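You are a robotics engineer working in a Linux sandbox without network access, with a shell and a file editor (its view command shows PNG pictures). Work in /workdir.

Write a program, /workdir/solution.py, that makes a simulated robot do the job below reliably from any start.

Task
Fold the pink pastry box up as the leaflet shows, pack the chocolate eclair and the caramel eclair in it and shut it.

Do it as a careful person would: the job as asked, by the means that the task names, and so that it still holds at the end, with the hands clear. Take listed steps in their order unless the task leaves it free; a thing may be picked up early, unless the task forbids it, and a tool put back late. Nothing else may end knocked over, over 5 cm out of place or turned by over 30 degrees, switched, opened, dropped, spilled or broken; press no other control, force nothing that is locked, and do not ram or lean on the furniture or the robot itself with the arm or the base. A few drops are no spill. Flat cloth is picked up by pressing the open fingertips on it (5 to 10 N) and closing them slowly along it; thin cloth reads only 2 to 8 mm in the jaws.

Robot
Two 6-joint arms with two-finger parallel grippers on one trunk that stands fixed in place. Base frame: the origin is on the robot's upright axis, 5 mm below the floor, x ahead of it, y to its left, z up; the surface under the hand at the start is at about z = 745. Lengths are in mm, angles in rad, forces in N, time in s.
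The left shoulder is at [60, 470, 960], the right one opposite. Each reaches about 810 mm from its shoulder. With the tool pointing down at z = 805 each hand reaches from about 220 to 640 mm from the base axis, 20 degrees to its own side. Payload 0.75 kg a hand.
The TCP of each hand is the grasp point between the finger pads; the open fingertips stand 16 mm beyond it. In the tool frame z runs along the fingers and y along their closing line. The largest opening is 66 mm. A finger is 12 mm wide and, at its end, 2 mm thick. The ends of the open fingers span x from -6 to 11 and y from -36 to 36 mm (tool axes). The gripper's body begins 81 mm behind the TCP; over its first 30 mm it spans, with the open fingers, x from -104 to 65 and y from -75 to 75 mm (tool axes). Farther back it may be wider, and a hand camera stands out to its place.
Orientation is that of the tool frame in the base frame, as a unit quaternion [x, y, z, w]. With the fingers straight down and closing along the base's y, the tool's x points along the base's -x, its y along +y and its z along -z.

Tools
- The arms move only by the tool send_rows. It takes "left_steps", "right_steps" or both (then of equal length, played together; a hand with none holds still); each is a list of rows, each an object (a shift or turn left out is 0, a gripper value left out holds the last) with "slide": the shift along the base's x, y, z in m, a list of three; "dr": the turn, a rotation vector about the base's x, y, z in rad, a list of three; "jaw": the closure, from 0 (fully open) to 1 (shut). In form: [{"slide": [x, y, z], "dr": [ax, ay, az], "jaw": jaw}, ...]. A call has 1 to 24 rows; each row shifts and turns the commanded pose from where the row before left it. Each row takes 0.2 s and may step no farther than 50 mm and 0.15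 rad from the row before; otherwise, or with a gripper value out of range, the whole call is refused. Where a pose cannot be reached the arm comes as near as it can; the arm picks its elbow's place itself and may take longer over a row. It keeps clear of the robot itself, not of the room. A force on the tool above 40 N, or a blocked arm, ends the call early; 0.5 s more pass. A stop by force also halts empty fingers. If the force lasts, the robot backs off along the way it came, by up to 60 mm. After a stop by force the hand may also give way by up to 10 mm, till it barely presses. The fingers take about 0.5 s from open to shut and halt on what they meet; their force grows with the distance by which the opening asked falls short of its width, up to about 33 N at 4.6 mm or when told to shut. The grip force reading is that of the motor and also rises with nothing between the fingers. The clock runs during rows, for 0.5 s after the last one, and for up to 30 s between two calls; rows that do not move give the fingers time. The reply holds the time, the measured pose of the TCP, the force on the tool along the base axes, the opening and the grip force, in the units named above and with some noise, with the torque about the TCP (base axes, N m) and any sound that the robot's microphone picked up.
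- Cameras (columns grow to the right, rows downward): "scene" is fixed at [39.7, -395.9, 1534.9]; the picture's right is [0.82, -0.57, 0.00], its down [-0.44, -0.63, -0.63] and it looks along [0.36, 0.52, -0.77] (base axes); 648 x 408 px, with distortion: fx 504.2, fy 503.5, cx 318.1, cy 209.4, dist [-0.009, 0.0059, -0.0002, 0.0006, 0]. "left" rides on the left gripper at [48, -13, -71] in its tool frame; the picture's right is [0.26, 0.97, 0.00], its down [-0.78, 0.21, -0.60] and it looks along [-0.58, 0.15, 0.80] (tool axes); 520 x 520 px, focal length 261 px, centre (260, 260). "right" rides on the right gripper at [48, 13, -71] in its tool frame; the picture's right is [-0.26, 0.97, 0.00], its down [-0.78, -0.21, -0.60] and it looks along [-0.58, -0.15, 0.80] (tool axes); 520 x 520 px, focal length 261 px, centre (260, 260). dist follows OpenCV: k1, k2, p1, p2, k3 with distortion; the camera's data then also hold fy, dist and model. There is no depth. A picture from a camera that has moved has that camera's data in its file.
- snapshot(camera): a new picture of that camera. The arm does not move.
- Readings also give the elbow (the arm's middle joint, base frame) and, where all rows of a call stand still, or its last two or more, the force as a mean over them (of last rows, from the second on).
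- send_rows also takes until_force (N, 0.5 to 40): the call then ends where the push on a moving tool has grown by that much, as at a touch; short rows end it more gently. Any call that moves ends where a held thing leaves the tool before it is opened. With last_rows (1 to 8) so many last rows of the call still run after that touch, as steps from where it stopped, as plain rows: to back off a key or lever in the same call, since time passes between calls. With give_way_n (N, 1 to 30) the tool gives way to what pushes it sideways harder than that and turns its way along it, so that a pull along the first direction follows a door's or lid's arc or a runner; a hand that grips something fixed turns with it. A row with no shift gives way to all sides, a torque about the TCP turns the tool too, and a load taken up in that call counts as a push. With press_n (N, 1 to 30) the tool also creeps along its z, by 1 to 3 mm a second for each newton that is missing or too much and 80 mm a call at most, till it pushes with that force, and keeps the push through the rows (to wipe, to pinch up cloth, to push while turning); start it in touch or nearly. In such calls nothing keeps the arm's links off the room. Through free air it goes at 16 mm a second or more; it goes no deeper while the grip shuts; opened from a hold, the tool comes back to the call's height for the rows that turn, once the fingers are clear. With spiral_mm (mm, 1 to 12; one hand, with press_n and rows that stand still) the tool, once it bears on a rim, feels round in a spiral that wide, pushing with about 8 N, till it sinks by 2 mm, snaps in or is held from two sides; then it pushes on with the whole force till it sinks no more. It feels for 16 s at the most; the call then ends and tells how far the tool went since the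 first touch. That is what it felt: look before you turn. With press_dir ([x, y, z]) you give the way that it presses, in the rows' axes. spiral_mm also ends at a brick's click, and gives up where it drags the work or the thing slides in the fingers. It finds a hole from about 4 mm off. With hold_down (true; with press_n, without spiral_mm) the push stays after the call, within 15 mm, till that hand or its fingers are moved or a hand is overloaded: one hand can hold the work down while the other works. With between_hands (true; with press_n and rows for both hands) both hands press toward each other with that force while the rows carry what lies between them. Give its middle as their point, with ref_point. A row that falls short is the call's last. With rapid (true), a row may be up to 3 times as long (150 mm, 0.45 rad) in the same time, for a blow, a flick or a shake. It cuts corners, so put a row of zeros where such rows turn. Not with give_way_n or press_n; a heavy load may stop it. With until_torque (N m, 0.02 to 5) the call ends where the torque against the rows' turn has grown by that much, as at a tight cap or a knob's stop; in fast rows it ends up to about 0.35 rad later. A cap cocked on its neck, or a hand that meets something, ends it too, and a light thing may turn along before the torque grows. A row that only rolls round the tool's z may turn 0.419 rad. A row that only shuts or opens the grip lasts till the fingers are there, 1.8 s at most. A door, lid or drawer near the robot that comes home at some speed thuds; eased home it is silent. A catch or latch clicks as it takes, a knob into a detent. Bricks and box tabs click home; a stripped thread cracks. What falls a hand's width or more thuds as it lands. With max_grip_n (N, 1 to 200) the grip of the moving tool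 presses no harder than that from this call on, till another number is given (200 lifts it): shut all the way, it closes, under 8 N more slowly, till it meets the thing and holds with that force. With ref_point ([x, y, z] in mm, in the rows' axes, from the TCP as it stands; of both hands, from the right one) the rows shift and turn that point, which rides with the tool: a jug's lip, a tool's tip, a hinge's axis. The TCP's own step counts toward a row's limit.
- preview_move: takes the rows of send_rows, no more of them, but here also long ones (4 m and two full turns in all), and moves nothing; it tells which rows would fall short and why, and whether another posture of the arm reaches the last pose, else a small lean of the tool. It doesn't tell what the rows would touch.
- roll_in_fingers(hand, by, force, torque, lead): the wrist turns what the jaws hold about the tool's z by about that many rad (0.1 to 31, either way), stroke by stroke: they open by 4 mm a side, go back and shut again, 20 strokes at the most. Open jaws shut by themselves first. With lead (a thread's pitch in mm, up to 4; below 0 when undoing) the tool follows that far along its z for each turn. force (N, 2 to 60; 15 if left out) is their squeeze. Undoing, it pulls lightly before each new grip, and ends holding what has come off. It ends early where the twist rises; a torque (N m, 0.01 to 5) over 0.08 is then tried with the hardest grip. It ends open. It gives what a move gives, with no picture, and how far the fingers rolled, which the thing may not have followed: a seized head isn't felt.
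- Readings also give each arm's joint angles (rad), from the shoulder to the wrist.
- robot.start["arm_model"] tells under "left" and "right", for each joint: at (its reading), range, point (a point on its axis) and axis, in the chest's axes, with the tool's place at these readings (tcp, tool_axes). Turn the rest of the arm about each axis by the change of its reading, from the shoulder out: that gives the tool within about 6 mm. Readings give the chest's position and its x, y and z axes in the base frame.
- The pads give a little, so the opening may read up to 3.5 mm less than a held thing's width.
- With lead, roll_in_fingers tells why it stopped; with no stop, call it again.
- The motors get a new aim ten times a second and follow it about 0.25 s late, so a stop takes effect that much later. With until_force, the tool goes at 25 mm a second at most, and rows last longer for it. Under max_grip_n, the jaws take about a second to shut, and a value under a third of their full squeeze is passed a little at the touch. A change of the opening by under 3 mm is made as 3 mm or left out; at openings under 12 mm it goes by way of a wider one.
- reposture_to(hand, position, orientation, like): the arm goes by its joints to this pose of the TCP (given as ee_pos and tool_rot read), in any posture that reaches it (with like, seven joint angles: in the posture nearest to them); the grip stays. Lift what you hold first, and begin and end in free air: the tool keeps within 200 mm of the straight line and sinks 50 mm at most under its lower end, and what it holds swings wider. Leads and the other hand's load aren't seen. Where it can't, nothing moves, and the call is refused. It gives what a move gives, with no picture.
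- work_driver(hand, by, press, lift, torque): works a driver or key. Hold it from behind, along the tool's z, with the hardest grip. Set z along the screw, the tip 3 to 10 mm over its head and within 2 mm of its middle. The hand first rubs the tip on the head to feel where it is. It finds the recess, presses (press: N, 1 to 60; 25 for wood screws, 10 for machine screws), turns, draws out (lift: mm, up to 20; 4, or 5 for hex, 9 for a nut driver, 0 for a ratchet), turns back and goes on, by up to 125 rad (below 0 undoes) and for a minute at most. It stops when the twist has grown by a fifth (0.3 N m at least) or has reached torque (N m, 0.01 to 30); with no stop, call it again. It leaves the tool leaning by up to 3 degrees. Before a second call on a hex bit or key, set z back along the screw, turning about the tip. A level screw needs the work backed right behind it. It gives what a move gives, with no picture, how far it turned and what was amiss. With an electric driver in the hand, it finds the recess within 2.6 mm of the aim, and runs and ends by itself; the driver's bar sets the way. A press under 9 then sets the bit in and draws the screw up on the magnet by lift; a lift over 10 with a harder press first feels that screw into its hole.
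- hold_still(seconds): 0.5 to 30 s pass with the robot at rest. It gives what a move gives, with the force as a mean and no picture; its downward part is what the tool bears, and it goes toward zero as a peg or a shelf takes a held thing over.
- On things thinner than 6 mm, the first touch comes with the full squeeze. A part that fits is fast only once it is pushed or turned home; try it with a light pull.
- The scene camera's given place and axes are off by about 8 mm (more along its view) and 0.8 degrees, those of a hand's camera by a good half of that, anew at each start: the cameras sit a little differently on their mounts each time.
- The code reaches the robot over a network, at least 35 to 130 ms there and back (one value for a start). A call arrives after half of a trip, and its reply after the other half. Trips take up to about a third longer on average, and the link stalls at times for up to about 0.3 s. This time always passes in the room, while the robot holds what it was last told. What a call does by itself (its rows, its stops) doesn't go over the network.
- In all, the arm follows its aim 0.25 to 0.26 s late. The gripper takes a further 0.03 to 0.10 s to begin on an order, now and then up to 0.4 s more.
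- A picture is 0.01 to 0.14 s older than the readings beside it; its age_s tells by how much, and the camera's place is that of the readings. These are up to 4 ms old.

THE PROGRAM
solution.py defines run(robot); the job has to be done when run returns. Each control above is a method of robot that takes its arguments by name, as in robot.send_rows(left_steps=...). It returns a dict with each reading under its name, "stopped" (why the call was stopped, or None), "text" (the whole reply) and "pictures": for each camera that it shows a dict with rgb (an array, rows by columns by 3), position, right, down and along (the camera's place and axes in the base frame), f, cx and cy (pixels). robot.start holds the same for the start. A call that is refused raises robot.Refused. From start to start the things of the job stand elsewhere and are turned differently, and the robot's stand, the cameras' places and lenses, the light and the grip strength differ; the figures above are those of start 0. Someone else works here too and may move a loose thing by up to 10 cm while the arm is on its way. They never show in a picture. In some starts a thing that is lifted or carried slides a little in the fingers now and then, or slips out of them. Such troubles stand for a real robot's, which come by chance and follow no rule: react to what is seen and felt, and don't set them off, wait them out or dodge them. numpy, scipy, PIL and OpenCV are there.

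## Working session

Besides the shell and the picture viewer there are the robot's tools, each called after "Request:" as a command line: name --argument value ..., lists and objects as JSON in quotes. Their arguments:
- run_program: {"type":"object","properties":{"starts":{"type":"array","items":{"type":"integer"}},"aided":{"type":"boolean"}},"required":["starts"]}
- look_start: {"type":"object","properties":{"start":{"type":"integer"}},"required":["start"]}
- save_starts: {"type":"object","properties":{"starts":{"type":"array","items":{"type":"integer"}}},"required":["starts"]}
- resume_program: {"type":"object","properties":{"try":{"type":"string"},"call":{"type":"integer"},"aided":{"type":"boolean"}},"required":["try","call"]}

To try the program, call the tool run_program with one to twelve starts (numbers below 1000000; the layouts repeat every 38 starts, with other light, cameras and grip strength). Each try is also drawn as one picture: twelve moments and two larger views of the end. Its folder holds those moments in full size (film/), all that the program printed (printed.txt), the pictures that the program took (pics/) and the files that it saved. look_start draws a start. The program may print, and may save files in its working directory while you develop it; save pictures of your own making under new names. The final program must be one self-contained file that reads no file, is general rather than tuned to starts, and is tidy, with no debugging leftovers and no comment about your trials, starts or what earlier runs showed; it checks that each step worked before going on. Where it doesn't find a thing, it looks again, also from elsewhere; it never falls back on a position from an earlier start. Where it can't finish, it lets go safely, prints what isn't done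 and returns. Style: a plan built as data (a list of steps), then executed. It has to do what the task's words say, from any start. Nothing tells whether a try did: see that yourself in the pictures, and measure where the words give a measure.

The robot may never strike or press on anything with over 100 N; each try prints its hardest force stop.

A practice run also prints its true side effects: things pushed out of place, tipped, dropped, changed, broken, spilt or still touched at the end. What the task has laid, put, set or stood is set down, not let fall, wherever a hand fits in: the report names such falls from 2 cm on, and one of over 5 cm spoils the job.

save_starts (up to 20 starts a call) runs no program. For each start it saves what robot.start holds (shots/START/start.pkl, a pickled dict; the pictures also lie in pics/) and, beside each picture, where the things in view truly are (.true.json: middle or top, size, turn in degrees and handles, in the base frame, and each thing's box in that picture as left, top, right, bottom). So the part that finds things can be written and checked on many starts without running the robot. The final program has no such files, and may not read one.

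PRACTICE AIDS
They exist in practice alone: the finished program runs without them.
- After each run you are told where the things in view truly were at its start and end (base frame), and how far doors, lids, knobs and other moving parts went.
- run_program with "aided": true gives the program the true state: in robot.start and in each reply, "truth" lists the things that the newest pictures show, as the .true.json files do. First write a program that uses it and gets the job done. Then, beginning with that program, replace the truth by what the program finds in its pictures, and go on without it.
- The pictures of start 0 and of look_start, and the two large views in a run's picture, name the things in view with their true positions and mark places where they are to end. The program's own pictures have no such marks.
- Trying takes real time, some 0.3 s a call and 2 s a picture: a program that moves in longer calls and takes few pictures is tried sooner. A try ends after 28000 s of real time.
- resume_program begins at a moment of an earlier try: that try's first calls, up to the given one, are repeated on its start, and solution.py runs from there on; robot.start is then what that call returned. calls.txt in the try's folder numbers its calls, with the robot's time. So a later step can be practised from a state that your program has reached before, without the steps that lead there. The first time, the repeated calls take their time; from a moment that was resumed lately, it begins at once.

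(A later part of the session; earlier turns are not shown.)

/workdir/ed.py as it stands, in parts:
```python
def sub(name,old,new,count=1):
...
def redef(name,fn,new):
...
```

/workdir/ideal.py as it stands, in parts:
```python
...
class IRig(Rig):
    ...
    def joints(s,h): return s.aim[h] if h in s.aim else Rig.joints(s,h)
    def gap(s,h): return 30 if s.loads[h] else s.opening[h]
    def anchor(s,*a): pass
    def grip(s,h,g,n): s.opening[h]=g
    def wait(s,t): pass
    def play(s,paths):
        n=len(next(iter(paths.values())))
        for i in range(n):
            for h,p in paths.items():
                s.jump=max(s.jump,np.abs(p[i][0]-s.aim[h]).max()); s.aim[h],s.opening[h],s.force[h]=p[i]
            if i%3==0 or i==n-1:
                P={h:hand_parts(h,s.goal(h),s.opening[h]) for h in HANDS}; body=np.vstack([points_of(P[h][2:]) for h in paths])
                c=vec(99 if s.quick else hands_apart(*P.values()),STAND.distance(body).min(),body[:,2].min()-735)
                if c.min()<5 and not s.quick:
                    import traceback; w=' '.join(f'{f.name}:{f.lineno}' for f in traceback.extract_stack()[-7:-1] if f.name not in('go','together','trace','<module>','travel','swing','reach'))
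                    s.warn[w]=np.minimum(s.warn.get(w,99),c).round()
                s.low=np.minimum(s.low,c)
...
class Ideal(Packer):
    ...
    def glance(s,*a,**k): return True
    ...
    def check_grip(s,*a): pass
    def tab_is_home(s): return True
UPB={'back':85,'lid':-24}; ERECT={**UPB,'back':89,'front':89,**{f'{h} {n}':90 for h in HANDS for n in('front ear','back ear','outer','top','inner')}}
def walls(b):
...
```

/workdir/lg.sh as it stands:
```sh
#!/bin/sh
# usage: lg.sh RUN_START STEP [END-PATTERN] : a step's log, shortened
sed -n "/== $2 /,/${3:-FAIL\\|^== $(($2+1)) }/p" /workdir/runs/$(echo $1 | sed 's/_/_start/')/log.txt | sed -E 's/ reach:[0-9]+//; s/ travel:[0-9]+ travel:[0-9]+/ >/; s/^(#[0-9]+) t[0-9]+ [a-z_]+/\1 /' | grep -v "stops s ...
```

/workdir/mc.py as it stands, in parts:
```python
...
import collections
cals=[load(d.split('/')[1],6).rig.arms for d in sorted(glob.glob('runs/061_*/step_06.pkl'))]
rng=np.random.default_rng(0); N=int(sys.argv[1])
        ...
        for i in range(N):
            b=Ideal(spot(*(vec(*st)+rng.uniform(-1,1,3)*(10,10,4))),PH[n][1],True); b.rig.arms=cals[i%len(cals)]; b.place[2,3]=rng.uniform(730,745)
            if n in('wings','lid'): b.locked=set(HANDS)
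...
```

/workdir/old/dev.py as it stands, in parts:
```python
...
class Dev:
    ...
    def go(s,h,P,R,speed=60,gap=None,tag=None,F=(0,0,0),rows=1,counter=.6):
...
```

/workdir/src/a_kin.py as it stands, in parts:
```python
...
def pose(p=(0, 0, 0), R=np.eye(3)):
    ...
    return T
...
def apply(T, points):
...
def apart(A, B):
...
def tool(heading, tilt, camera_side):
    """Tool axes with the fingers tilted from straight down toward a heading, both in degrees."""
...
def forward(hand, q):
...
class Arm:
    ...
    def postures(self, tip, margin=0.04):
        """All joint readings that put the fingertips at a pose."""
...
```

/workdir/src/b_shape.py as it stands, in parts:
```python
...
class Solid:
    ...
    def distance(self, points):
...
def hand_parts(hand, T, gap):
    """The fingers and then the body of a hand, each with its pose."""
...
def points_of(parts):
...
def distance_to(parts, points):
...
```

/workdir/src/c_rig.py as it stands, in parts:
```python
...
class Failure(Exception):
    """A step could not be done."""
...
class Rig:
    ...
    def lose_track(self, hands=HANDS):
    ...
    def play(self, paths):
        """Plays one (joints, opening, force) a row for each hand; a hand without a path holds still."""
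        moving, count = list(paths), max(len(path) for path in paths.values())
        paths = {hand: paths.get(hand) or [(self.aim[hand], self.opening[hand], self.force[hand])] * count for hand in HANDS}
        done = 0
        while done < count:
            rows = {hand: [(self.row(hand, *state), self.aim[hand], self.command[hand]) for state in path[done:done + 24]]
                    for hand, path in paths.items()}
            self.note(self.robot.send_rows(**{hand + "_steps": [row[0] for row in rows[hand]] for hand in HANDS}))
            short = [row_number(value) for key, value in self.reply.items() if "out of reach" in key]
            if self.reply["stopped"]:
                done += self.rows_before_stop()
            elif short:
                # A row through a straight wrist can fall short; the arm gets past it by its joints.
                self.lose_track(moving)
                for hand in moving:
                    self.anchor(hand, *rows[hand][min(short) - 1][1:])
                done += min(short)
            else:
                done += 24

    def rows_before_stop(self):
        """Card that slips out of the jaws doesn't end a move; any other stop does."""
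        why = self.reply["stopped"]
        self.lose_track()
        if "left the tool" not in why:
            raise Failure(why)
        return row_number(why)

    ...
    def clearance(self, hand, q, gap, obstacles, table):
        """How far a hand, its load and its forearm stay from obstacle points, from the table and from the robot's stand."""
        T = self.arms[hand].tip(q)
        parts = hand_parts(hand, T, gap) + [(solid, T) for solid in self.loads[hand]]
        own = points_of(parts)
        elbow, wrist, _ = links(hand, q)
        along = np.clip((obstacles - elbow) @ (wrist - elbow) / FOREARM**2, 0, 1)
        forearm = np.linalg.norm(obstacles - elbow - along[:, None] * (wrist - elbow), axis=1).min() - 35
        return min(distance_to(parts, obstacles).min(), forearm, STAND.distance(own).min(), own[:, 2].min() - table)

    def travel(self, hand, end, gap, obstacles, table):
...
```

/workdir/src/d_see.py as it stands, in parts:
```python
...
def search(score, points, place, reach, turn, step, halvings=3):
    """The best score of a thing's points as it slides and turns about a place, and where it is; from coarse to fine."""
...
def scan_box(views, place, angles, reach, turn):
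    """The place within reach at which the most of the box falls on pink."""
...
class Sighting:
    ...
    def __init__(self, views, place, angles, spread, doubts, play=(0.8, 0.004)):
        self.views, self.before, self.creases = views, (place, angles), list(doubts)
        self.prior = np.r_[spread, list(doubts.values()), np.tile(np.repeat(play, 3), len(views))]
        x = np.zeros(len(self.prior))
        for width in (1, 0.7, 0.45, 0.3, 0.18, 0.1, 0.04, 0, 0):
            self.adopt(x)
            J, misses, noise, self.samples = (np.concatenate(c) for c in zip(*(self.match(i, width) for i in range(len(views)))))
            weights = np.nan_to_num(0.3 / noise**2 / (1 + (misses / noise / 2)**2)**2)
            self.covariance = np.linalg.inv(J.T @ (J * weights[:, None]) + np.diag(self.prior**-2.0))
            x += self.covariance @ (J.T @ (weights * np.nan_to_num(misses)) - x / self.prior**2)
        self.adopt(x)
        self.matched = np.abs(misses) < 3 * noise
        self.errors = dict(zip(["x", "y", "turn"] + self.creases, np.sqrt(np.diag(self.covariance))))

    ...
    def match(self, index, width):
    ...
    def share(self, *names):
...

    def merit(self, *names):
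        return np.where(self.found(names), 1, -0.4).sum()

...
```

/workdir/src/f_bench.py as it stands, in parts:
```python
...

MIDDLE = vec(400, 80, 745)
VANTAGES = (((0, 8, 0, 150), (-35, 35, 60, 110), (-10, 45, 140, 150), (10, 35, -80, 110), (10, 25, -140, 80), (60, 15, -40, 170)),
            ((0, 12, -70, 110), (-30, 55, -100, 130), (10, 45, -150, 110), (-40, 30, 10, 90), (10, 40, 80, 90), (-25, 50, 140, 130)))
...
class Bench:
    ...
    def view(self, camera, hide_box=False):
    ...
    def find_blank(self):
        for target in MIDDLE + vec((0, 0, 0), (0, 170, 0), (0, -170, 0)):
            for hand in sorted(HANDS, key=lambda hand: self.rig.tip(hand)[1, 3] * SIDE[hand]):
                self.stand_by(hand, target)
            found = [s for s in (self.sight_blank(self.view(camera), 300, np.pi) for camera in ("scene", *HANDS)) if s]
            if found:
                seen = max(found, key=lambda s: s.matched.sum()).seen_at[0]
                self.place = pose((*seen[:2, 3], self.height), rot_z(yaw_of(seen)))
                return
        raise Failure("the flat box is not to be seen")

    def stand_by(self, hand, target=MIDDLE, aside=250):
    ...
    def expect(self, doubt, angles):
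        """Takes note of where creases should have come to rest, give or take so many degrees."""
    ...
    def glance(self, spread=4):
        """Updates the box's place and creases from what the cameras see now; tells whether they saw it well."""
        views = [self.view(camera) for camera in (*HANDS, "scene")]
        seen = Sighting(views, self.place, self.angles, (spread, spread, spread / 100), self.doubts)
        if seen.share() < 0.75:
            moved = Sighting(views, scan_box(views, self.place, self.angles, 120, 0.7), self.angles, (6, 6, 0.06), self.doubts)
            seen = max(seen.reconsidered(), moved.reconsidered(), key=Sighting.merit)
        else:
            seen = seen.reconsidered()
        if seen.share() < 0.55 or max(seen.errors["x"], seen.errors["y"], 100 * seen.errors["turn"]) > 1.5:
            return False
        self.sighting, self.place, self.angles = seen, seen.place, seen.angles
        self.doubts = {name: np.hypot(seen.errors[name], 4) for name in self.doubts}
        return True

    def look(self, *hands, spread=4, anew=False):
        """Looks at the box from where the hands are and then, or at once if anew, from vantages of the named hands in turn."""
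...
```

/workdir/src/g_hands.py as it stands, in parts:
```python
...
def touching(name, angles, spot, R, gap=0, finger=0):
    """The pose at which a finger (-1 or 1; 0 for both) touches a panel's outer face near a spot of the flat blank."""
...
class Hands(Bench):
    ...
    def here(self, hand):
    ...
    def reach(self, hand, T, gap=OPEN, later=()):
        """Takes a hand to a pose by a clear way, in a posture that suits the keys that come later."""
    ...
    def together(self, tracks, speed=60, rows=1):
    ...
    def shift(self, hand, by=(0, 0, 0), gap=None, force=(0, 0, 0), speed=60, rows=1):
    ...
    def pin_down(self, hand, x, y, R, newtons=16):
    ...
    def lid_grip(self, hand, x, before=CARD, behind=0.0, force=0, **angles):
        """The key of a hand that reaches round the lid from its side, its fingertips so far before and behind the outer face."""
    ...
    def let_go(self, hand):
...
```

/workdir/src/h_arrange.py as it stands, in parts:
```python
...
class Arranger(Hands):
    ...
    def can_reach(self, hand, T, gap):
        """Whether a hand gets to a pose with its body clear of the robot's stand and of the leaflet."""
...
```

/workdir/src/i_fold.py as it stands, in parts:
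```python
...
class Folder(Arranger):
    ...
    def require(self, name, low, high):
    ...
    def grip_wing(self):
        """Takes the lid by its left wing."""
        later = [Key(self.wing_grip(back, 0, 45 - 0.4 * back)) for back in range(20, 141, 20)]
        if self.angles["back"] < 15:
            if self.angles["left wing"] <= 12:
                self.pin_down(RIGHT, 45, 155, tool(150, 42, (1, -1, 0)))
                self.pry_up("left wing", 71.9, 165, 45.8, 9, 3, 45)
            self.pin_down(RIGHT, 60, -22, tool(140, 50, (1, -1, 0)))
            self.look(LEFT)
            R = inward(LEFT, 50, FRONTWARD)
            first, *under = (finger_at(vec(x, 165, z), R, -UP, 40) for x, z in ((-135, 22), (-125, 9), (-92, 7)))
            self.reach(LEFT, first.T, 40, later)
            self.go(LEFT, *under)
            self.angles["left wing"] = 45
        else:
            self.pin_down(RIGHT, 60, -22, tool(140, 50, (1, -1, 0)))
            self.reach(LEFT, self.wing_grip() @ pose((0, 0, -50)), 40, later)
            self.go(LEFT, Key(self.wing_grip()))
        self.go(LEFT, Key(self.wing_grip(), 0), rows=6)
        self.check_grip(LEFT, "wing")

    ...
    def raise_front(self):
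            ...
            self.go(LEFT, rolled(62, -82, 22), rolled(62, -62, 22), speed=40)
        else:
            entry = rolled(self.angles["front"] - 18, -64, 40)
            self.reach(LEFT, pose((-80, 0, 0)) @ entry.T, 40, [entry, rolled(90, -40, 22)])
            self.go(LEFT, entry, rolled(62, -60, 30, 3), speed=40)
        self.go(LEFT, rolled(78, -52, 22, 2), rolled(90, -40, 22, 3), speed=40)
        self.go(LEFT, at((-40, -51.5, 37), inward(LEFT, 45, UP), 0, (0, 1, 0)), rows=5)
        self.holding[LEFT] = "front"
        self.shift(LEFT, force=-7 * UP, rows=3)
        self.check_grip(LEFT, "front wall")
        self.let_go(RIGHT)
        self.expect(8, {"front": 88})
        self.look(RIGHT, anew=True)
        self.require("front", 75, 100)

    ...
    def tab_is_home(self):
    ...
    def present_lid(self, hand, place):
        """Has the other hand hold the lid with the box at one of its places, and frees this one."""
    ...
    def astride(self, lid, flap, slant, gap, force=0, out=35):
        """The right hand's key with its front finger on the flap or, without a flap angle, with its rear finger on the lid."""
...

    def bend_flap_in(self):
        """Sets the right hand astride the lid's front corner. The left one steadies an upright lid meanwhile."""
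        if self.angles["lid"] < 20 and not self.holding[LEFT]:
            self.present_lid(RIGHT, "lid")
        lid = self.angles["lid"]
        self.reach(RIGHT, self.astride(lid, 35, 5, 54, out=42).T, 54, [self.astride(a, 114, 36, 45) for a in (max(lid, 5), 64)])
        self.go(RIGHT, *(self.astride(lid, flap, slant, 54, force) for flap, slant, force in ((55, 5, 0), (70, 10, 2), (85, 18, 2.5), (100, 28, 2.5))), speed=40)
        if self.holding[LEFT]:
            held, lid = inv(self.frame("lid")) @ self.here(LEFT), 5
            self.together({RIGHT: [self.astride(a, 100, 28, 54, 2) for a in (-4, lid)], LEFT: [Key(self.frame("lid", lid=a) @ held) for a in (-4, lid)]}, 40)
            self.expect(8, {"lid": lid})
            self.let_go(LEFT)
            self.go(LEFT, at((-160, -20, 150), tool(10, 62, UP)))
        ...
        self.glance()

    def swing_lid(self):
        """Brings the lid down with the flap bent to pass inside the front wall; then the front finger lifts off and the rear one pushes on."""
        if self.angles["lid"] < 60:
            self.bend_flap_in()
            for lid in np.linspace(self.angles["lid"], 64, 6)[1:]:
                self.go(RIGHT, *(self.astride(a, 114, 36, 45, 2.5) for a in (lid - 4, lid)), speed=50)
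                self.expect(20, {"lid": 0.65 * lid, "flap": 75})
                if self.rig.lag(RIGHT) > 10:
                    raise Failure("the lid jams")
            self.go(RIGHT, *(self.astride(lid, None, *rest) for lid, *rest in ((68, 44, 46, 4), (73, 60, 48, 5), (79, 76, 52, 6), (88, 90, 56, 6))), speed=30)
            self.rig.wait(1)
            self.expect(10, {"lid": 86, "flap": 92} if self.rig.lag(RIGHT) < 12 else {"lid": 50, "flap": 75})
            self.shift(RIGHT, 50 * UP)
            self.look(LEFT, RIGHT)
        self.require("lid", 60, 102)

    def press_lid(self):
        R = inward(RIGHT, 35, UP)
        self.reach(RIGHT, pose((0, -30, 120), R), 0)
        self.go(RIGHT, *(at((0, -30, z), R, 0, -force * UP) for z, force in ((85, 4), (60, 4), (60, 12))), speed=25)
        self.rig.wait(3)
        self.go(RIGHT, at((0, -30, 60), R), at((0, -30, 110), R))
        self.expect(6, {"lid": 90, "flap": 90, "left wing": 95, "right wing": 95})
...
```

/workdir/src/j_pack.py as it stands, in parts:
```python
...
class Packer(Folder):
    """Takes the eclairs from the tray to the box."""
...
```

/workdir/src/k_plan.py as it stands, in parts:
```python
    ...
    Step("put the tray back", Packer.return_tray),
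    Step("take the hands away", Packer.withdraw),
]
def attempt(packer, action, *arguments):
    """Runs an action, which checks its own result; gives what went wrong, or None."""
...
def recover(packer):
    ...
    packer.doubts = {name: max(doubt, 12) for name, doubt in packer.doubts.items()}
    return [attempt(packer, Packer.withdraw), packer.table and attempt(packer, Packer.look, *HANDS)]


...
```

View /workdir/v/a.png

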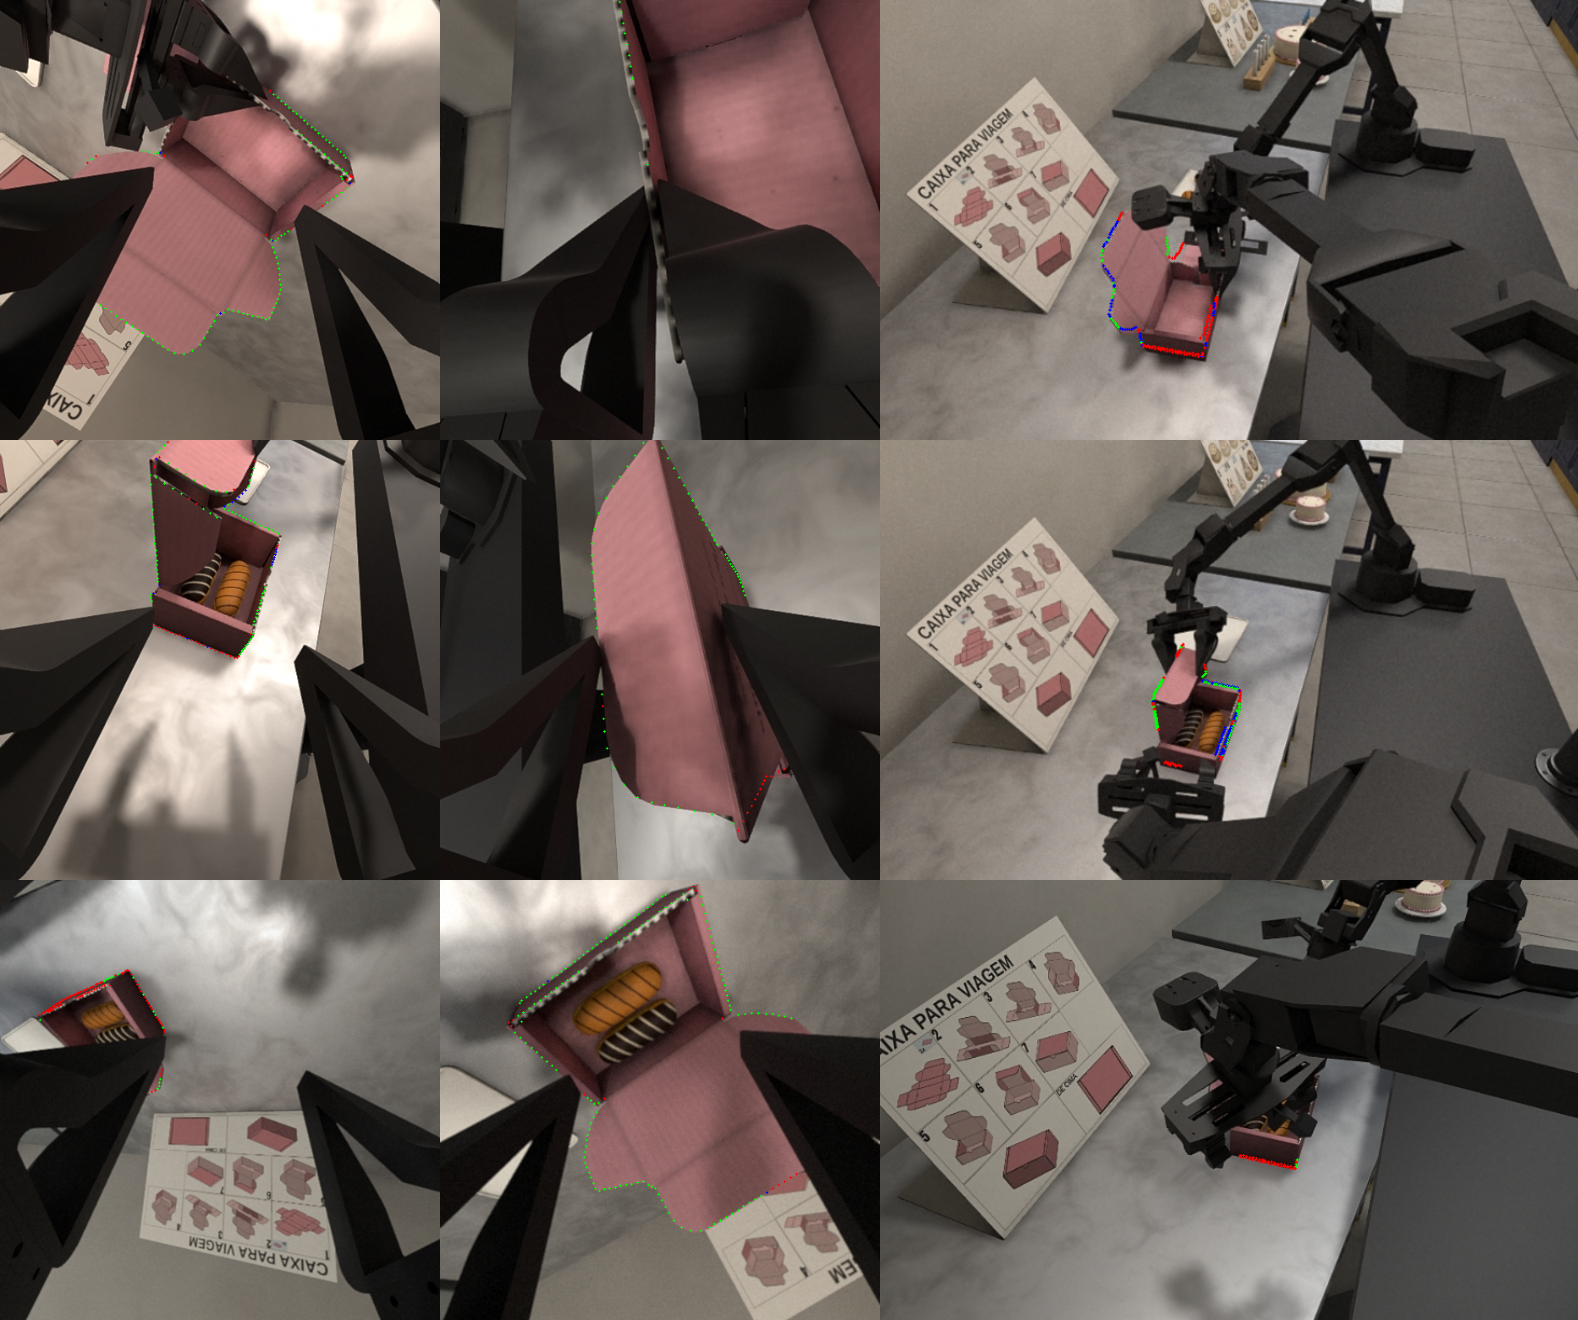

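```bash
cd /workdir && python - <<'E'
import re,glob
for f in sorted(glob.glob('runs/06[34]_*/out.txt')):
    for l in open(f):
        m=re.search(r'look#(\d+) (\S+) .*moved\[(\S+) (\S+)\](\S+)',l)
        if m and max(abs(float(m[3])),abs(float(m[4])),abs(float(m[5]))*2)>13 and 'slide_blank' not in l and 'raise_back:10' not in l: print(f[5:17],l.strip()[:130])
E
./lg.sh 064_125 7 | cut -c1-200 | tail -22; sed -n 1,110p src/e_things.py
```

```text
063_start77/ look#326 recover:45 look:170 0s sh0.82 n502 moved[3 19]-2 err[-3 -1]0 lbe=90/85 lo=101/49 lt=91/47 li=90/64
064_start132 look#555 swing_lid:364 look:184 5s sh0.75 n363 moved[-1 25]2 err[-4 3]1 lid=122/49 flap=92/50 lt=90/81 li=90/98 rt=90/86
#163 :119 pry_up:40 pry:28 | l[-95 -72 7] e[0.3 0.1 0.2] F[-8 -4 1] g65.9 r[36 -17 3] e[-1.7 -1.3 -0.8] F[11 -3 20] g0.0
#164 :119 pry_up:40 pry:29 | l[-94 -72 14] e[0.1 0.2 -1] F[-8 -1 -4] g65.9 lfe=10
#165 :119 pry_up:40 pry:31 | l[-79 -72 39] e[1.3 -0.3 -1.7] F[-2 -0 -3] g65.9 lfe=49
#166 :119 pry_up:40 pry:32 | l[-103 -70 29] e[0.1 1.5 0.6] F[3 3 -3] g65.9 r[36 -17 4] e[-1.5 -1.4 -0.8] F[-4 2 17] g0.0 lfe=21
#167 :119 pry_up:42 | l[-112 -72 87] e[0.6 -0.2 -1.3] F[-0 -1 -4] g65.9
look#170 raise_front:119 pry_up:43 look:178 0s sh0.87 n309 moved[0 -0]-0 err[0 4]-0
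#171 :120 > | l[-127 -87 36] e[2 0.9 -0.2] F[1 2 3] g40.0
#172 :121 | l[-80 -89 10] e[-1.2 -1.1 -2.2] F[-5 -3 -5] g14.3 lfe=41
#173 :123 | l[-83 -53 36] e[-2.7 -6 -2.3] F[-1 1 -1] g11.6 r[38 -12 4] e[1.1 2.7 0] F[2 -1 3] g0.0 box[402 127 -94 1] d[4 2] F=63 B=84 lfe=24
#173 raise_front:123 stopped : stopped in row 18 (left hand): the held thing left the tool; the commanded pose is now the measured one
#174 :123 | l[-84 -48 35] e[-4.2 -1 -2.7] F[-6 -8 4] g12.2 r[37 -12 4] e[0.1 3.4 -0.7] F[16 -4 21] g0.0 F=70 lfe=16
#175 :124 | l[-59 -64 36] e[-2.1 -2.6 -1.8] F[-6 -5 3] g22.4 r[37 -12 4] e[-0.1 3.5 -0.7] F[-0 4 19] g0.0 F=52 lfe=22
#176 :129 | l[-43 -43 36] e[-2.7 -1.1 -2.3] F[-5 -8 3] g22.7 r[38 -12 4] e[0.6 2.8 -0.6] F[-9 12 15] g0.0 F=75
#177 :130 | l[-42 -50 35] e[-1.5 1.8 -1.6] F[1 5 0] g5.7 r[38 -13 4] e[0.7 2.4 -0.5] F[5 -0 17] g0.0 F=77
#178 :132 | l[-42 -51 35] e[-1.9 0.3 -2] F[-0 1 8] g6.8 F=75
#179 :133 check_grip:81 |
#180 :134 let_go:140 | r[36 -16 28] e[-1.4 -1.3 -1.7] F[-6 5 -5] g0.0
#181 :136 look:184 peer:72 > anchor:81 |
#182 :136 look:184 peer:72 > | r[22 -57 171] e[-0.9 0.7 -3.2] F[9 -4 -2] g0.0
#183 :136 look:184 peer:72 > | r[25 -55 179] e[-1 1.1 -1.6] F[11 -5 -3] g65.9
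look#186 raise_front:136 look:184 3s sh0.86 n259 moved[4 7]-4 err[-1 4]1 lfe=15/22
FAIL Failure('the front crease stands at 75 degrees') ['raise_front:137', 'require:10']


# ---------------------------------------------------------------- seeing the eclairs, the tray and the table

KINDS = ("chocolate", "caramel")
ECLAIR = vec(101, 35, 25)
TRAY = vec(170, 160, 8)
ON_TRAY = (4 + ECLAIR[2] / 2) * UP
CELL = 4.0


def sheet(size, step):
    """A grid of points over a rectangle."""
    return block(*(np.linspace(-s / 2, s / 2, 1 + int(np.ceil(s / step))) for s in size[:2]), (0,))


def find_eclair(view, kind, place, reach):
    """The pose of an eclair's middle, with x along it, within reach of a place at that height; or None."""
    points = sheet(ECLAIR + 20, 4)
    depth = ECLAIR[1] / 2 - np.hypot(np.maximum(np.abs(points[:, 0]) - (ECLAIR[0] - ECLAIR[1]) / 2, 0), points[:, 1])
    body, icing = np.clip((depth + 2) / 4, -1, 1), depth > 8
    red, green, blue = cv2.split(view.rgb)
    golden = green + 15 > 1.6 * (blue + 15)
    brown = (green < 60) & (red > 1.1 * green + 3) & (view.magenta < 32) & ~golden
    brown = cv2.morphologyEx(brown.astype(np.float32), cv2.MORPH_CLOSE, np.ones((7, 7)))
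    shape = (2 * np.maximum(golden, brown) - 1) * (1 - view.hidden)
    colour = (golden - brown) * (1 if kind == "caramel" else -1) * (1 - view.hidden)

    def score(points):
        pixels = view.pixels(points)
        return sample(shape, pixels) @ body / np.abs(body).sum() + 0.5 * sample(colour, pixels[:, icing]).mean(1)

    best, found = search(score, points, place, reach, np.pi / 2, 12, 5)
    return found if best > 0.9 else None


def shows_eclair(view, place):
    """Whether something other than card shows where an eclair has been laid in the box."""
    pixels = view.pixels(apply(place, sheet((60, 16), 1) + 8 * UP))
    return np.mean(sample(view.pinkness, pixels, 1) < PINK) > 0.2


def find_tray(view, place, reach):
    """The tray's pose within reach of a place on the table, from its rim, a band of lines between plain faces; or None."""
    along = np.linspace(-0.42, 0.42, 10)
    rim = np.vstack([block((-0.5, 0.5), along, (0.6,)), block(along, (-0.5, 0.5), (0.6,))])
    points = np.vstack([rim * TRAY + (np.abs(rim) == 0.5) * np.sign(rim) * offset for offset in np.arange(-11.5, 9, 2.5)])
    shade = np.where(view.hidden > 0, np.nan, np.log(view.light + 20))

    def score(points):
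        profiles = sample(shade, view.pixels(points), np.nan).reshape(len(points), -1, len(rim))
        band = vec(-0.4, 0, 0.2, 0.25, 0.25, 0.2, 0, -0.4) @ np.tanh(np.abs(np.diff(profiles, axis=1)) / 0.06)
        return np.nansum(band, 1) / np.maximum(np.isfinite(band).sum(1), 0.7 * len(rim))

    best, found = search(score, points, place, reach, 0.1 + reach / 300, 5)
    return found if best > np.interp(apart(found, place), (4, 12), (0.28, 0.38)) else None


class Table:
    """A map of the table top. Only edges in its plane fall on the same cells in all views; they bound the free part."""

    CORNER = vec(120, -700)

    def __init__(self, views, height, covered):
        ground = block(np.arange(0, 720, CELL), np.arange(0, 1400, CELL), (0,)).reshape(180, 350, 3) + (*self.CORNER, height)
        slopes, pink = [], 0
        for view in views:
            pixels, ray = view.pixels(ground), ground - view.T[:3, 3]
            sharp = (sample(view.hidden, pixels, 1, 0) == 0) & ((ray**2).sum(2) < -6 * ray[..., 2] * view.focal[0])
            shade = np.where(sharp, np.log(sample(view.light, pixels) + 20), np.nan)
            slopes.append(np.dstack(np.gradient(shade)))
            pink = pink + (sample(view.magenta, pixels) > 35)
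        slope = np.ma.median(np.ma.masked_invalid(slopes), 0)
        crisp = np.linalg.norm(slope.filled(0) - cv2.GaussianBlur(slope.filled(0), (0, 0), 2), axis=2)
        away = self.distances(np.vstack(covered))
        own = away < 20
        edges = cv2.dilate((((crisp > 0.028) | slope.mask[..., 0]) & ~own).astype(np.uint8), np.ones((3, 3)))
        _, labels, sizes, _ = cv2.connectedComponentsWithStats(edges)
        edges *= (sizes[:, 2:4].max(1) * CELL > 60)[labels]
        free = away < 8
        for points in covered:
            sight_lines = np.linspace(self.cells(points.mean(0)), self.cells(ground), 80, dtype=np.float32)
            free |= sample(edges, sight_lines, 0, 0).max(0) == 0
        free = distance_transform_edt(distance_transform_edt(free) < 10) <= 10
        leaflet = ~free & (distance_transform_edt((pink < 2) | (away < 40)) * CELL < 90) & (ground[..., 0] > 380)
        self.inland = (distance_transform_edt(free) - distance_transform_edt(~free)) * CELL
        self.room = (distance_transform_edt(~leaflet) - distance_transform_edt(leaflet)) * CELL

    def cells(self, points):
        return (points[..., :2] - self.CORNER)[..., ::-1] / CELL

    def distances(self, points):
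        """Each cell's distance from the nearest of the points."""
        empty = np.ones((180, 350), bool)
        columns, rows = np.clip(self.cells(points).round().astype(int), 0, (349, 179)).T
        empty[rows, columns] = False
        return distance_transform_edt(empty) * CELL

    def inside(self, points):
        """How far points lie inside the free part of the table."""
        return sample(self.inland, self.cells(points), -99)

    def clear(self, points):
        """How far points stay from the leaflet's foot."""
        return sample(self.room, self.cells(points), 99)

    def fence(self, height):
        """Points that stand in for the leaflet, which leans away from the robot."""
        foot = np.argwhere((self.room < 0) & (self.room > -1.5 * CELL))[::5] * CELL + self.CORNER
        return np.vstack([np.c_[foot + (0.4 * up, 0), np.full(len(foot), height + up)] for up in range(0, 280, 30)])
```

```bash
cd /workdir && for s in 118 121 123 124 125 126 127 128 130 131 132; do echo -n "$s "; ./lg.sh 064_$s 7 | grep -E "^#[0-9]+ :(121|123|124|129|130|132) " | grep -oE ":1[0-9]+ |d\[[^]]*\]| F=[0-9]+| g[0-9.]+ " | grep -v "g0.0" | tr '\n' ' ' | tr -s ' '; grep -m1 "raise_front:136" runs/064_start$s/out.txt | grep -oE "moved[^ ]+ [^ ]+"; done
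```

```text
118 :121 g13.2 :123 g11.6 d[1 1] F=69 :124 g22.3 :129 g22.5 :130 g2.8 d[0 -1] F=86 :132 moved[2 5]-2
121 :121 g13.7 :123 g12.2 d[7 4] F=72 :124 g22.2 :129 g22.6 :130 g3.0 :132 moved[-0 1]-2
123 :121 g13.8 :123 g11.3 d[4 2] F=66 :124 g21.9 :129 g21.9 :130 g3.0 d[3 -2] F=86 :132 moved[3 4]-2
124 :121 g13.4 :123 g11.3 d[-1 3] F=66 :123 g11.4 d[1 3] F=74 :124 g22.4 :129 g22.5 :130 g2.5 d[1 0] F=87 :132 moved[5 3]-2
125 :121 g14.3 :123 g11.6 d[4 2] F=63 :123 g12.2 :124 g22.4 :129 g22.7 :130 g5.7 :132 g6.8 moved[4 7]-4
126 :121 g13.1 :123 g9.9 d[4 7] F=54 :123 g10.2 d[6 8] F=71 :124 g21.8 d[8 9] F=52 :129 g21.8 d[10 10] F=75 :130 g2.6 d[7 4] F=87 :132 moved[5 1]-2
127 :121 g13.3 :123 g11.8 :124 g21.8 :129 g21.8 :130 g1.9 d[1 -3] F=87 :132 g2.2 moved[-0 3]-1
128 :121 g13.9 :123 g11.8 d[2 2] F=65 :123 g12.2 d[3 0] F=69 :124 g22.5 F=55 :129 g22.8 d[5 0] F=76 :130 g3.4 d[2 -2] F=85 :132 moved[3 3]-4
130 :121 g12.9 :123 g11.5 d[5 8] F=41 :123 g11.5 :124 g22.6 d[7 8] F=57 :129 g22.6 :130 g2.6 d[7 8] F=87 :132 moved[5 3]-2
131 :121 g13.4 :123 g11.3 d[1 3] F=58 :123 g11.6 :124 g21.6 :129 g21.7 :130 g2.4 d[1 1] F=87 :132 moved[2 3]-2
132 :121 g13.5 :123 g12.2 d[6 1] F=76 :124 g22.8 :129 g22.8 :130 g2.6 F=87 :132 g2.6 moved[3 3]-2
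```

```bash
cd /workdir && cat > /tmp/e.py <<'E'
import sys; sys.path.insert(0,'/workdir')
from ed import *
p='src/i_fold.py'; s=open(p).read()
s=s.replace("self.pin_down(RIGHT, 60, -22, tool(140, 50, (1, -1, 0)))","self.pin_down(RIGHT, 60, -22, tool(152, 50, (1, -0.35, 0)))"); open(p,'w').write(s)
sub('i','''        self.shift(LEFT, force=-7 * UP, rows=3)
        self.check_grip(LEFT, "front wall")
        self.let_go(RIGHT)
''','''        self.check_grip(LEFT, "front wall")
        self.shift(LEFT, force=-2 * UP)
        self.let_go(RIGHT)
        self.shift(LEFT, force=-7 * UP, rows=3)
''')
sub('i','self.require("front", 75, 100)','self.require("front", 70, 100)')
redef('i','bend_flap_in','''
    def bend_flap_in(self, lid):
        """Sets the right hand astride the lid's front corner."""
        self.reach(RIGHT, self.astride(lid, 35, 5, 54, out=42).T, 54, [self.astride(a, 114, 36, 45) for a in (max(lid, 8), 64)])
        stations = (55, 5, 0), (70, 10, 2), (85, 18, 2.5), (100, 28, 2.5)
        self.go(RIGHT, *(self.astride(lid, flap, slant, 54, force) for flap, slant, force in stations), speed=40)

    def hand_over_lid(self, lid):
        """Both hands tip the upright lid forward; then the left one leaves it to the right one."""
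        if not self.holding[LEFT]:
            self.present_lid(RIGHT, "lid")
        self.bend_flap_in(LID_HELD)
        aside, angles = -self.here(LEFT)[0, 3], np.linspace(LID_HELD, lid, 4)[1:]
        self.together({RIGHT: [self.astride(a, 100, 28, 54, 2) for a in angles], LEFT: [self.lid_grip(LEFT, aside, lid=a) for a in angles]}, 40)
        self.expect(8, {"lid": lid, "flap": 100})
        self.let_go(LEFT)
        self.go(LEFT, at((-160, -20, 150), tool(10, 62, UP)))
        self.glance()

    def back_stop(self):
        """Sets the shut left fingers behind the back wall, so that the box cannot slide away from the push on its flap."""
        for heading in (-22, -14, -6):
            T = touching("back", self.angles, (-14, 92), tool(heading, 52, UP))
            if self.can_reach(LEFT, self.place @ pose((0, 12, 0)) @ T, 0):
                self.reach(LEFT, pose((0, 12, 0)) @ T, 0)
                return self.go(LEFT, Key(T, 0, 2 * FRONTWARD), speed=30)

    def lower_lid(self, *angles):
        for lid in angles:
            self.go(RIGHT, *(self.astride(a, 114, 36, 45, 2.5) for a in (lid - 4, lid)), speed=50)
            self.expect(20, {"lid": 0.65 * lid, "flap": 75})
            if self.rig.lag(RIGHT) > 11:
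                raise Failure("the lid jams")
''')
redef('i','swing_lid','''
    def swing_lid(self):
        """Brings the lid down with the flap bent to pass inside the front wall; then the rear finger pushes on alone."""
        lid = self.angles["lid"]
        if lid < 20:
            self.hand_over_lid(9)
            self.lower_lid(19, 29)
            self.back_stop()
        elif lid < 62:
            self.back_stop()
            self.bend_flap_in(lid)
        if lid < 62:
            self.lower_lid(*np.linspace(max(lid, 29), 64, 4)[1:])
            stations = (68, 44, 46, 4), (73, 60, 48, 5), (79, 76, 52, 6), (88, 90, 56, 6)
            self.go(RIGHT, *(self.astride(angle, None, *rest) for angle, *rest in stations), speed=30)
            self.rig.wait(1)
            self.expect(10, {"lid": 86, "flap": 92} if self.rig.lag(RIGHT) < 12 else {"lid": 48, "flap": 65})
            self.shift(RIGHT, 50 * UP, OPEN)
            self.shift(LEFT, (-20, 12, 20))
            self.look(LEFT, RIGHT, anew=True)
        self.require("lid", 62, 102)
''')
sub('d','''            J, misses, noise, self.samples = (np.concatenate(c) for c in zip(*(self.match(i, width) for i in range(len(views)))))
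''','''            matches = [self.match(i, width) for i in range(len(views))]
            J, misses, noise, self.samples = (np.concatenate(column) for column in zip(*matches))
''')
sub('d','''        self.matched = np.abs(misses) < 3 * noise
''','''        self.by_view = [np.abs(misses) < 3 * noise for _, misses, noise, _ in matches]
        self.matched = np.concatenate(self.by_view)
''')
sub('d','''    def merit(self, *names):''','''    def trusted(self):
        """Whether most edges were found, in all views together or in one good one, and they pin the box's place down."""
        clear = self.share() > 0.55 or any(found.sum() > max(80, 0.8 * len(found)) for found in self.by_view)
        return clear and max(self.errors["x"], self.errors["y"], 100 * self.errors["turn"]) < 1.5 and self.angles["lid"] < 104

    def merit(self, *names):''')
sub('f','''        if seen.share() < 0.55 or max(seen.errors["x"], seen.errors["y"], 100 * seen.errors["turn"]) > 1.5:
''','''        if not seen.trusted():
''')
sub('c','''        return min(distance_to(parts, obstacles).min(), forearm, STAND.distance(own).min(), own[:, 2].min() - table)
''','''        as_read = apply(forward(hand, q) @ TIP @ inv(T), own)
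        stand = min(STAND.distance(own).min(), STAND.distance(as_read).min() + 10)
        return min(distance_to(parts, obstacles).min(), forearm, stand, own[:, 2].min() - table)
''')
sub('c','''                # A row through a straight wrist can fall short; the arm gets past it by its joints.
                self.lose_track(moving)
                for hand in moving:
                    self.anchor(hand, *rows[hand][min(short) - 1][1:])
                done += min(short)
''','''                self.lose_track(moving)
                for hand in moving:
                    self.catch_up(hand, *rows[hand][min(short) - 1][1:])
                done += min(short)
''')
sub('c','''    def rows_before_stop(self):''','''    def catch_up(self, hand, q, T):
        """A row through a straight wrist can fall short; the arm then gets there by its joints, unless it is nearly there and can't."""
        try:
            self.anchor(hand, q, T)
        except self.robot.Refused:
            if apart(self.tip(hand), self.arms[hand].tip(q)) > 12:
                raise

    def rows_before_stop(self):''')
redef('g','withdraw','''
    def release(self):
        """Lets go of everything and backs both hands off."""
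        for hand in sorted(HANDS, key=lambda hand: bool(self.holding[hand])):
            if not self.holding[hand]:
                self.shift(hand, gap=min(self.rig.gap(hand) + 20, OPEN) if self.rig.gap(hand) > 1 else None)
                self.shift(hand, 25 * UP - 45 * self.here(hand)[:3, 2], speed=50)
            self.let_go(hand)

    def withdraw(self):
        """Takes both hands out of the box's way."""
        for hand in HANDS:
            self.rig.grip(hand, self.rig.opening[hand], 200)
            self.stand_by(hand)

    def find_box_again(self):
        """Finds out where the box is and how its creases stand, also when it has gone a long way."""
        if not self.glance(8):
            found = scan_box([self.view(camera) for camera in CAMERAS], self.place, self.angles, 300, np.pi)
            if apart(found, self.place) > 50:
                self.place = found
            self.look(*HANDS, spread=12, anew=True)
''')
sub('f','for camera in (*HANDS, "scene")]','for camera in CAMERAS]')
sub('f','for camera in ("scene", *HANDS))','for camera in CAMERAS)')
sub('f','MIDDLE = vec(400, 80, 745)\n','CAMERAS = (*HANDS, "scene")\nMIDDLE = vec(400, 80, 745)\n')
sub('k','''    return [attempt(packer, Packer.withdraw), packer.table and attempt(packer, Packer.look, *HANDS)]
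''','''    surveyed = (Packer.release, Packer.glance, Packer.withdraw, Packer.find_box_again)
    for action in surveyed if packer.surveys else (Packer.withdraw, Packer.find_blank):
        attempt(packer, action)
''')
E
python /tmp/e.py; sed -n 75,206p src/h_arrange.py; cat > /tmp/p.py <<'E'
import re
s=open('/workdir/ideal.py').read()
s=s.replace("    def tab_is_home(s): return True","    def tab_is_home(s): return True\n    def can_reach(s,h,T,gap): return Packer.can_reach(s,h,T,gap) if s.table else any(0.55<q[2]<2.75 for q in s.rig.arms[h].postures(T,0.15))")
s=s.replace("STAND.distance(body).min(),","min(STAND.distance(body).min(),*(STAND.distance(points_of(hand_parts(h,forward(h,s.aim[h])@TIP,0))).min()+10 for h in paths)),")
open('/workdir/ideal.py','w').write(s)
s=open('/workdir/mc.py').read().replace("runs/061_*","runs/06[134]_*").replace("cals[i%len(cals)]","cals[-1-i%len(cals)]"); open('/workdir/mc.py','w').write(s)
E
python /tmp/p.py; (python ideal.py &  python mc.py 30 lid back; wait) 2>&1 | tail -20
```

```text
            T = self.tray @ pose(R=rot_z(quarter * np.pi / 2)) @ pose((TRAY[int(quarter) % 2] / 2 - 1, along, 5), tool(180, tilt, (0, camera, 0)))
            room = min(distance_to(hand_parts(RIGHT, T, 26), eclairs).min(), 14)
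            grips.append((abs(tilt - 12) + abs(along) / 3 - 5 * room + 10 * T[:3, 0] @ unit(T[:3, 3] - shoulder(RIGHT)), T))
        grip = next((T for _, T in sorted(grips, key=lambda grip: grip[0])
                     if self.can_reach(RIGHT, T, 26) and self.can_reach(RIGHT, move @ T, 26)), None)
        if grip is None:
            raise Failure("the tray's rim is out of reach")
        end = move @ grip
        self.travel(RIGHT, pose(45 * UP) @ grip, 26, [grip, end])
        self.rig.trace({RIGHT: [Key(pose(10 * UP) @ grip), Key(grip, None, -2 * UP), Key(grip, 0, -UP)]}, 30)
        self.check_grip(RIGHT, "tray")
        self.rig.trace({RIGHT: [Key(end, None, -UP)]}, 50)
        self.rig.trace({RIGHT: [Key(end, 20), Key(pose(45 * UP) @ end)]}, 50)
        self.follow_tray(move)

    def follow_tray(self, move=np.eye(4)):
        """Finds the tray after the robot has moved it, and takes note of how far it went."""
        before, self.tray = self.tray, move @ self.tray
        try:
            self.look_at_tray()
        finally:
            x, y, turn = difference(self.tray, before)[[0, 1, 5]]
            self.tray_moved += (x, y, wrap(4 * turn) / 4)

    def move_tray(self, wanted):
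        """Slides the tray by what wanted() asks for, until that is next to nothing."""
        for _ in range(3):
            by = wanted()
            if np.linalg.norm(by * TRAY_SCALE) < 15:
                return
            self.slide_tray(by)
        raise Failure("the tray does not follow the hand")

    def make_room(self):
        self.look_at_tray()
        self.move_tray(self.choose_places)

    def return_tray(self):
        if np.linalg.norm(self.tray_moved * TRAY_SCALE) > 28:
            self.look_at_tray()
            self.clear_way()
            self.move_tray(lambda: -self.tray_moved)

    def clear_way(self):
        """Pushes the shut box along until it is out of the tray's way home."""
        way, R = [slid(self.tray, *-part * self.tray_moved) for part in (0.5, 1)], inward(RIGHT, 40, -UP)
        for _ in range(5):
            need = next((d for d in range(0, 250, 10)
                         if all(off_tray(T, apply(self.place, sheet((170, 110), 15) - (d, 0, 0))).min() > 10 for T in way)), 250)
            if not need:
                return
            stroke = min(need + 10, 90)
            self.stand_by(LEFT, aside=400)
            self.reach(RIGHT, pose((100, 0, 70), R), 60)
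            self.go(RIGHT, *(at((x, 0, z), R) for x, z in ((100, 22), (88 - stroke, 22), (105 - stroke, 25), (105 - stroke, 80))), speed=40)
            self.place = self.place @ pose((-stroke, 0, 0))
            self.look(RIGHT, spread=10, anew=True)
        raise Failure("the box stays in the tray's way")

    def next_stop(self, goal):
        """The end of one stroke on the blank's cheapest way to a place, round the tray and the leaflet."""
        shape, steps, home = (21, 33, 36), vec(20, 20, np.pi / 18), (7, 12, 0)
        origin = goal @ pose(BALANCE)
        points = STAGES["flat"].footprint[::2] - BALANCE
        shifts = block(np.arange(shape[0]) - home[0], np.arange(shape[1]) - home[1], (0,)) * 20
        cost = np.zeros(shape)
        for k in range(shape[2]):
            moved = apply(slid(origin, 0, 0, k * steps[2]), points) + shifts[:, None]
            room = off_tray(self.tray, moved)
            cost[..., k] = (shortfall(room, 15) + shortfall(room, 80) / 15 + shortfall(self.table.clear(moved), 15)
                            + shortfall(moved[..., 0], 160) / 4
                            + shortfall(self.table.inside(moved.mean(1, keepdims=True)), 70)).reshape(shape[:2]) / 3
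        moves = block(*[(-1, 0, 1)] * 3).astype(int)
        lengths, to_go = np.linalg.norm(moves, axis=1), np.full(shape, 1e6)
        for _ in range(50):
            to_go = grey_erosion(to_go, structure=-lengths.reshape(3, 3, 3), mode="wrap") + cost
            to_go[home], to_go[[0, -1]], to_go[:, [0, -1]] = 0, 1e6, 1e6
        cell = (difference(self.place @ pose(BALANCE), origin)[[0, 1, 5]] / steps).round().astype(int) + home
        for _ in range(3):
            cell += moves[(to_go[tuple(((cell + moves) % shape).T)] + 0.99 * lengths).argmin()]
        return slid(origin, *(cell - home) * steps) @ pose(-BALANCE)

    def footholds(self, hand, stop):
        """Spots well inside the blank on which a hand can press all along a stroke, each with the tool's axes."""
        for spot in [(x, 0, 0) for x in range(-150, 151, 50)] + [(0, y, 0) for y in (-50, 60, 110, 160, 200)]:
            ends = [apply(T, spot) for T in (self.place, stop)]
            for tilt, turn in ((30, 0), (42, 0), (15, 0), (25, -50), (5, 0)):
                R = rolled_tool(heading_to(hand, np.mean(ends, 0)) + turn * SIDE[hand], tilt, 0)
                if all(self.table.inside(p[None])[0] > 15 and self.can_reach(hand, pose(p + 5 * UP, R), 0) for p in ends):
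                    yield vec(*spot), R
                    break

    def stroke_to(self, stop):
        """The fingertips' tracks that drag the blank to a stop: of both hands where they can reach it, else of one."""
        holds = {hand: list(self.footholds(hand, stop)) for hand in HANDS}
        choices = [(200 + np.linalg.norm(hold[0] - BALANCE), {hand: hold}) for hand in HANDS for hold in holds[hand]]
        choices += [(np.linalg.norm((a[0] + b[0]) / 2 - BALANCE) - min(np.linalg.norm(a[0] - b[0]), 220), {LEFT: a, RIGHT: b})
                    for a in holds[LEFT] for b in holds[RIGHT] if min(T[1, :3] @ (a[0] - b[0]) for T in (self.place, stop)) > 90]
        way = [blend(self.place, stop, t) for t in (0, 0.4, 0.8, 1.15)]
        for _, choice in sorted(choices, key=lambda c: c[0]):
            tracks = {hand: [resting_on(*apply(T, spot + CARD * UP), R) for T in way] for hand, (spot, R) in choice.items()}
            if len(tracks) == 1 or all(hands_apart(*(hand_parts(hand, tracks[hand][i], 0) for hand in HANDS)) > 25 for i in (0, -1)):
                return tracks
        return {}

    def slide_blank(self):
        """Drags the flat blank under pressing fingertips: two of them steer it, one only draws it nearer."""
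        for _ in range(20):
            off = difference(self.places["flat"], self.place)
            if np.linalg.norm(off[:2]) < 9 and abs(off[5]) < 0.045:
                return
            stop = self.next_stop(self.places["flat"])
            tracks = self.stroke_to(stop)
            if len(tracks) < 2:
                shift = apply(stop, BALANCE) - apply(self.place, BALANCE)
                stop = pose(shift if shift @ unit(off[:3]) > 30 else 45 * unit(off[:3])) @ self.place
                tracks = self.stroke_to(stop)
            if not tracks:
                raise Failure("the flat box is out of reach")
            for hand in HANDS:
                self.stand_by(hand)
            for hand, poses in tracks.items():
                self.travel(hand, pose(15 * UP) @ poses[0], 0, poses)
            self.rig.trace({hand: [Key(poses[0]), *(Key(T, None, -6 * UP) for T in poses), Key(poses[-1]), Key(pose(30 * UP) @ poses[-1])]
                            for hand, poses in tracks.items()}, 50)
            self.rig.trace({hand: [Key(poses[-1] @ pose((0, 0, -120)), OPEN)] for hand, poses in tracks.items()}, 120)
            self.place = stop
            self.look(*HANDS, spread=15)
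            if off_tray(self.tray, apply(self.place, STAGES["flat"].footprint)).min() < 5:
                self.stand_by(LEFT)
                self.follow_tray()
        raise Failure("the flat box does not follow the hands")
lid (382, 0, -92) [18 11] 0.23 {}
back [37.74 30.33 11.62] 0.22 3 {}
walls [18.94 65.22 12.53] 0.23 6 {}
wings [36.55 97.9 32.61] 0.2 3 {}
lid [-9.85 28.97 15.56] 0.23 3 {'press_lid:392': array([-10., 97., 99]), 'lid:42 press_lid:393': array([-9., 97., 81]), 'lid:42 press_lid:395': array([-8., 97., 81]), 'look:184 stand_by:98': array([2., 99., 99])}
lid (388, 25, -97) [10 11] 0.24 {}
back (345, 60, -82) [26 8] 0.21 {}
back (335, 88, -82) [19 7] 0.21 {}
back (360, 85, -89) [31 7] 0.19 {}
back (318, 60, -80) [6 7] 0.22 {}
back (355, 20, -82) [27 8] 0.23 {}
back (320, 20, -80) [5 7] 0.24 {}
back (320, -20, -80) [5 7] 0.24 {}
```

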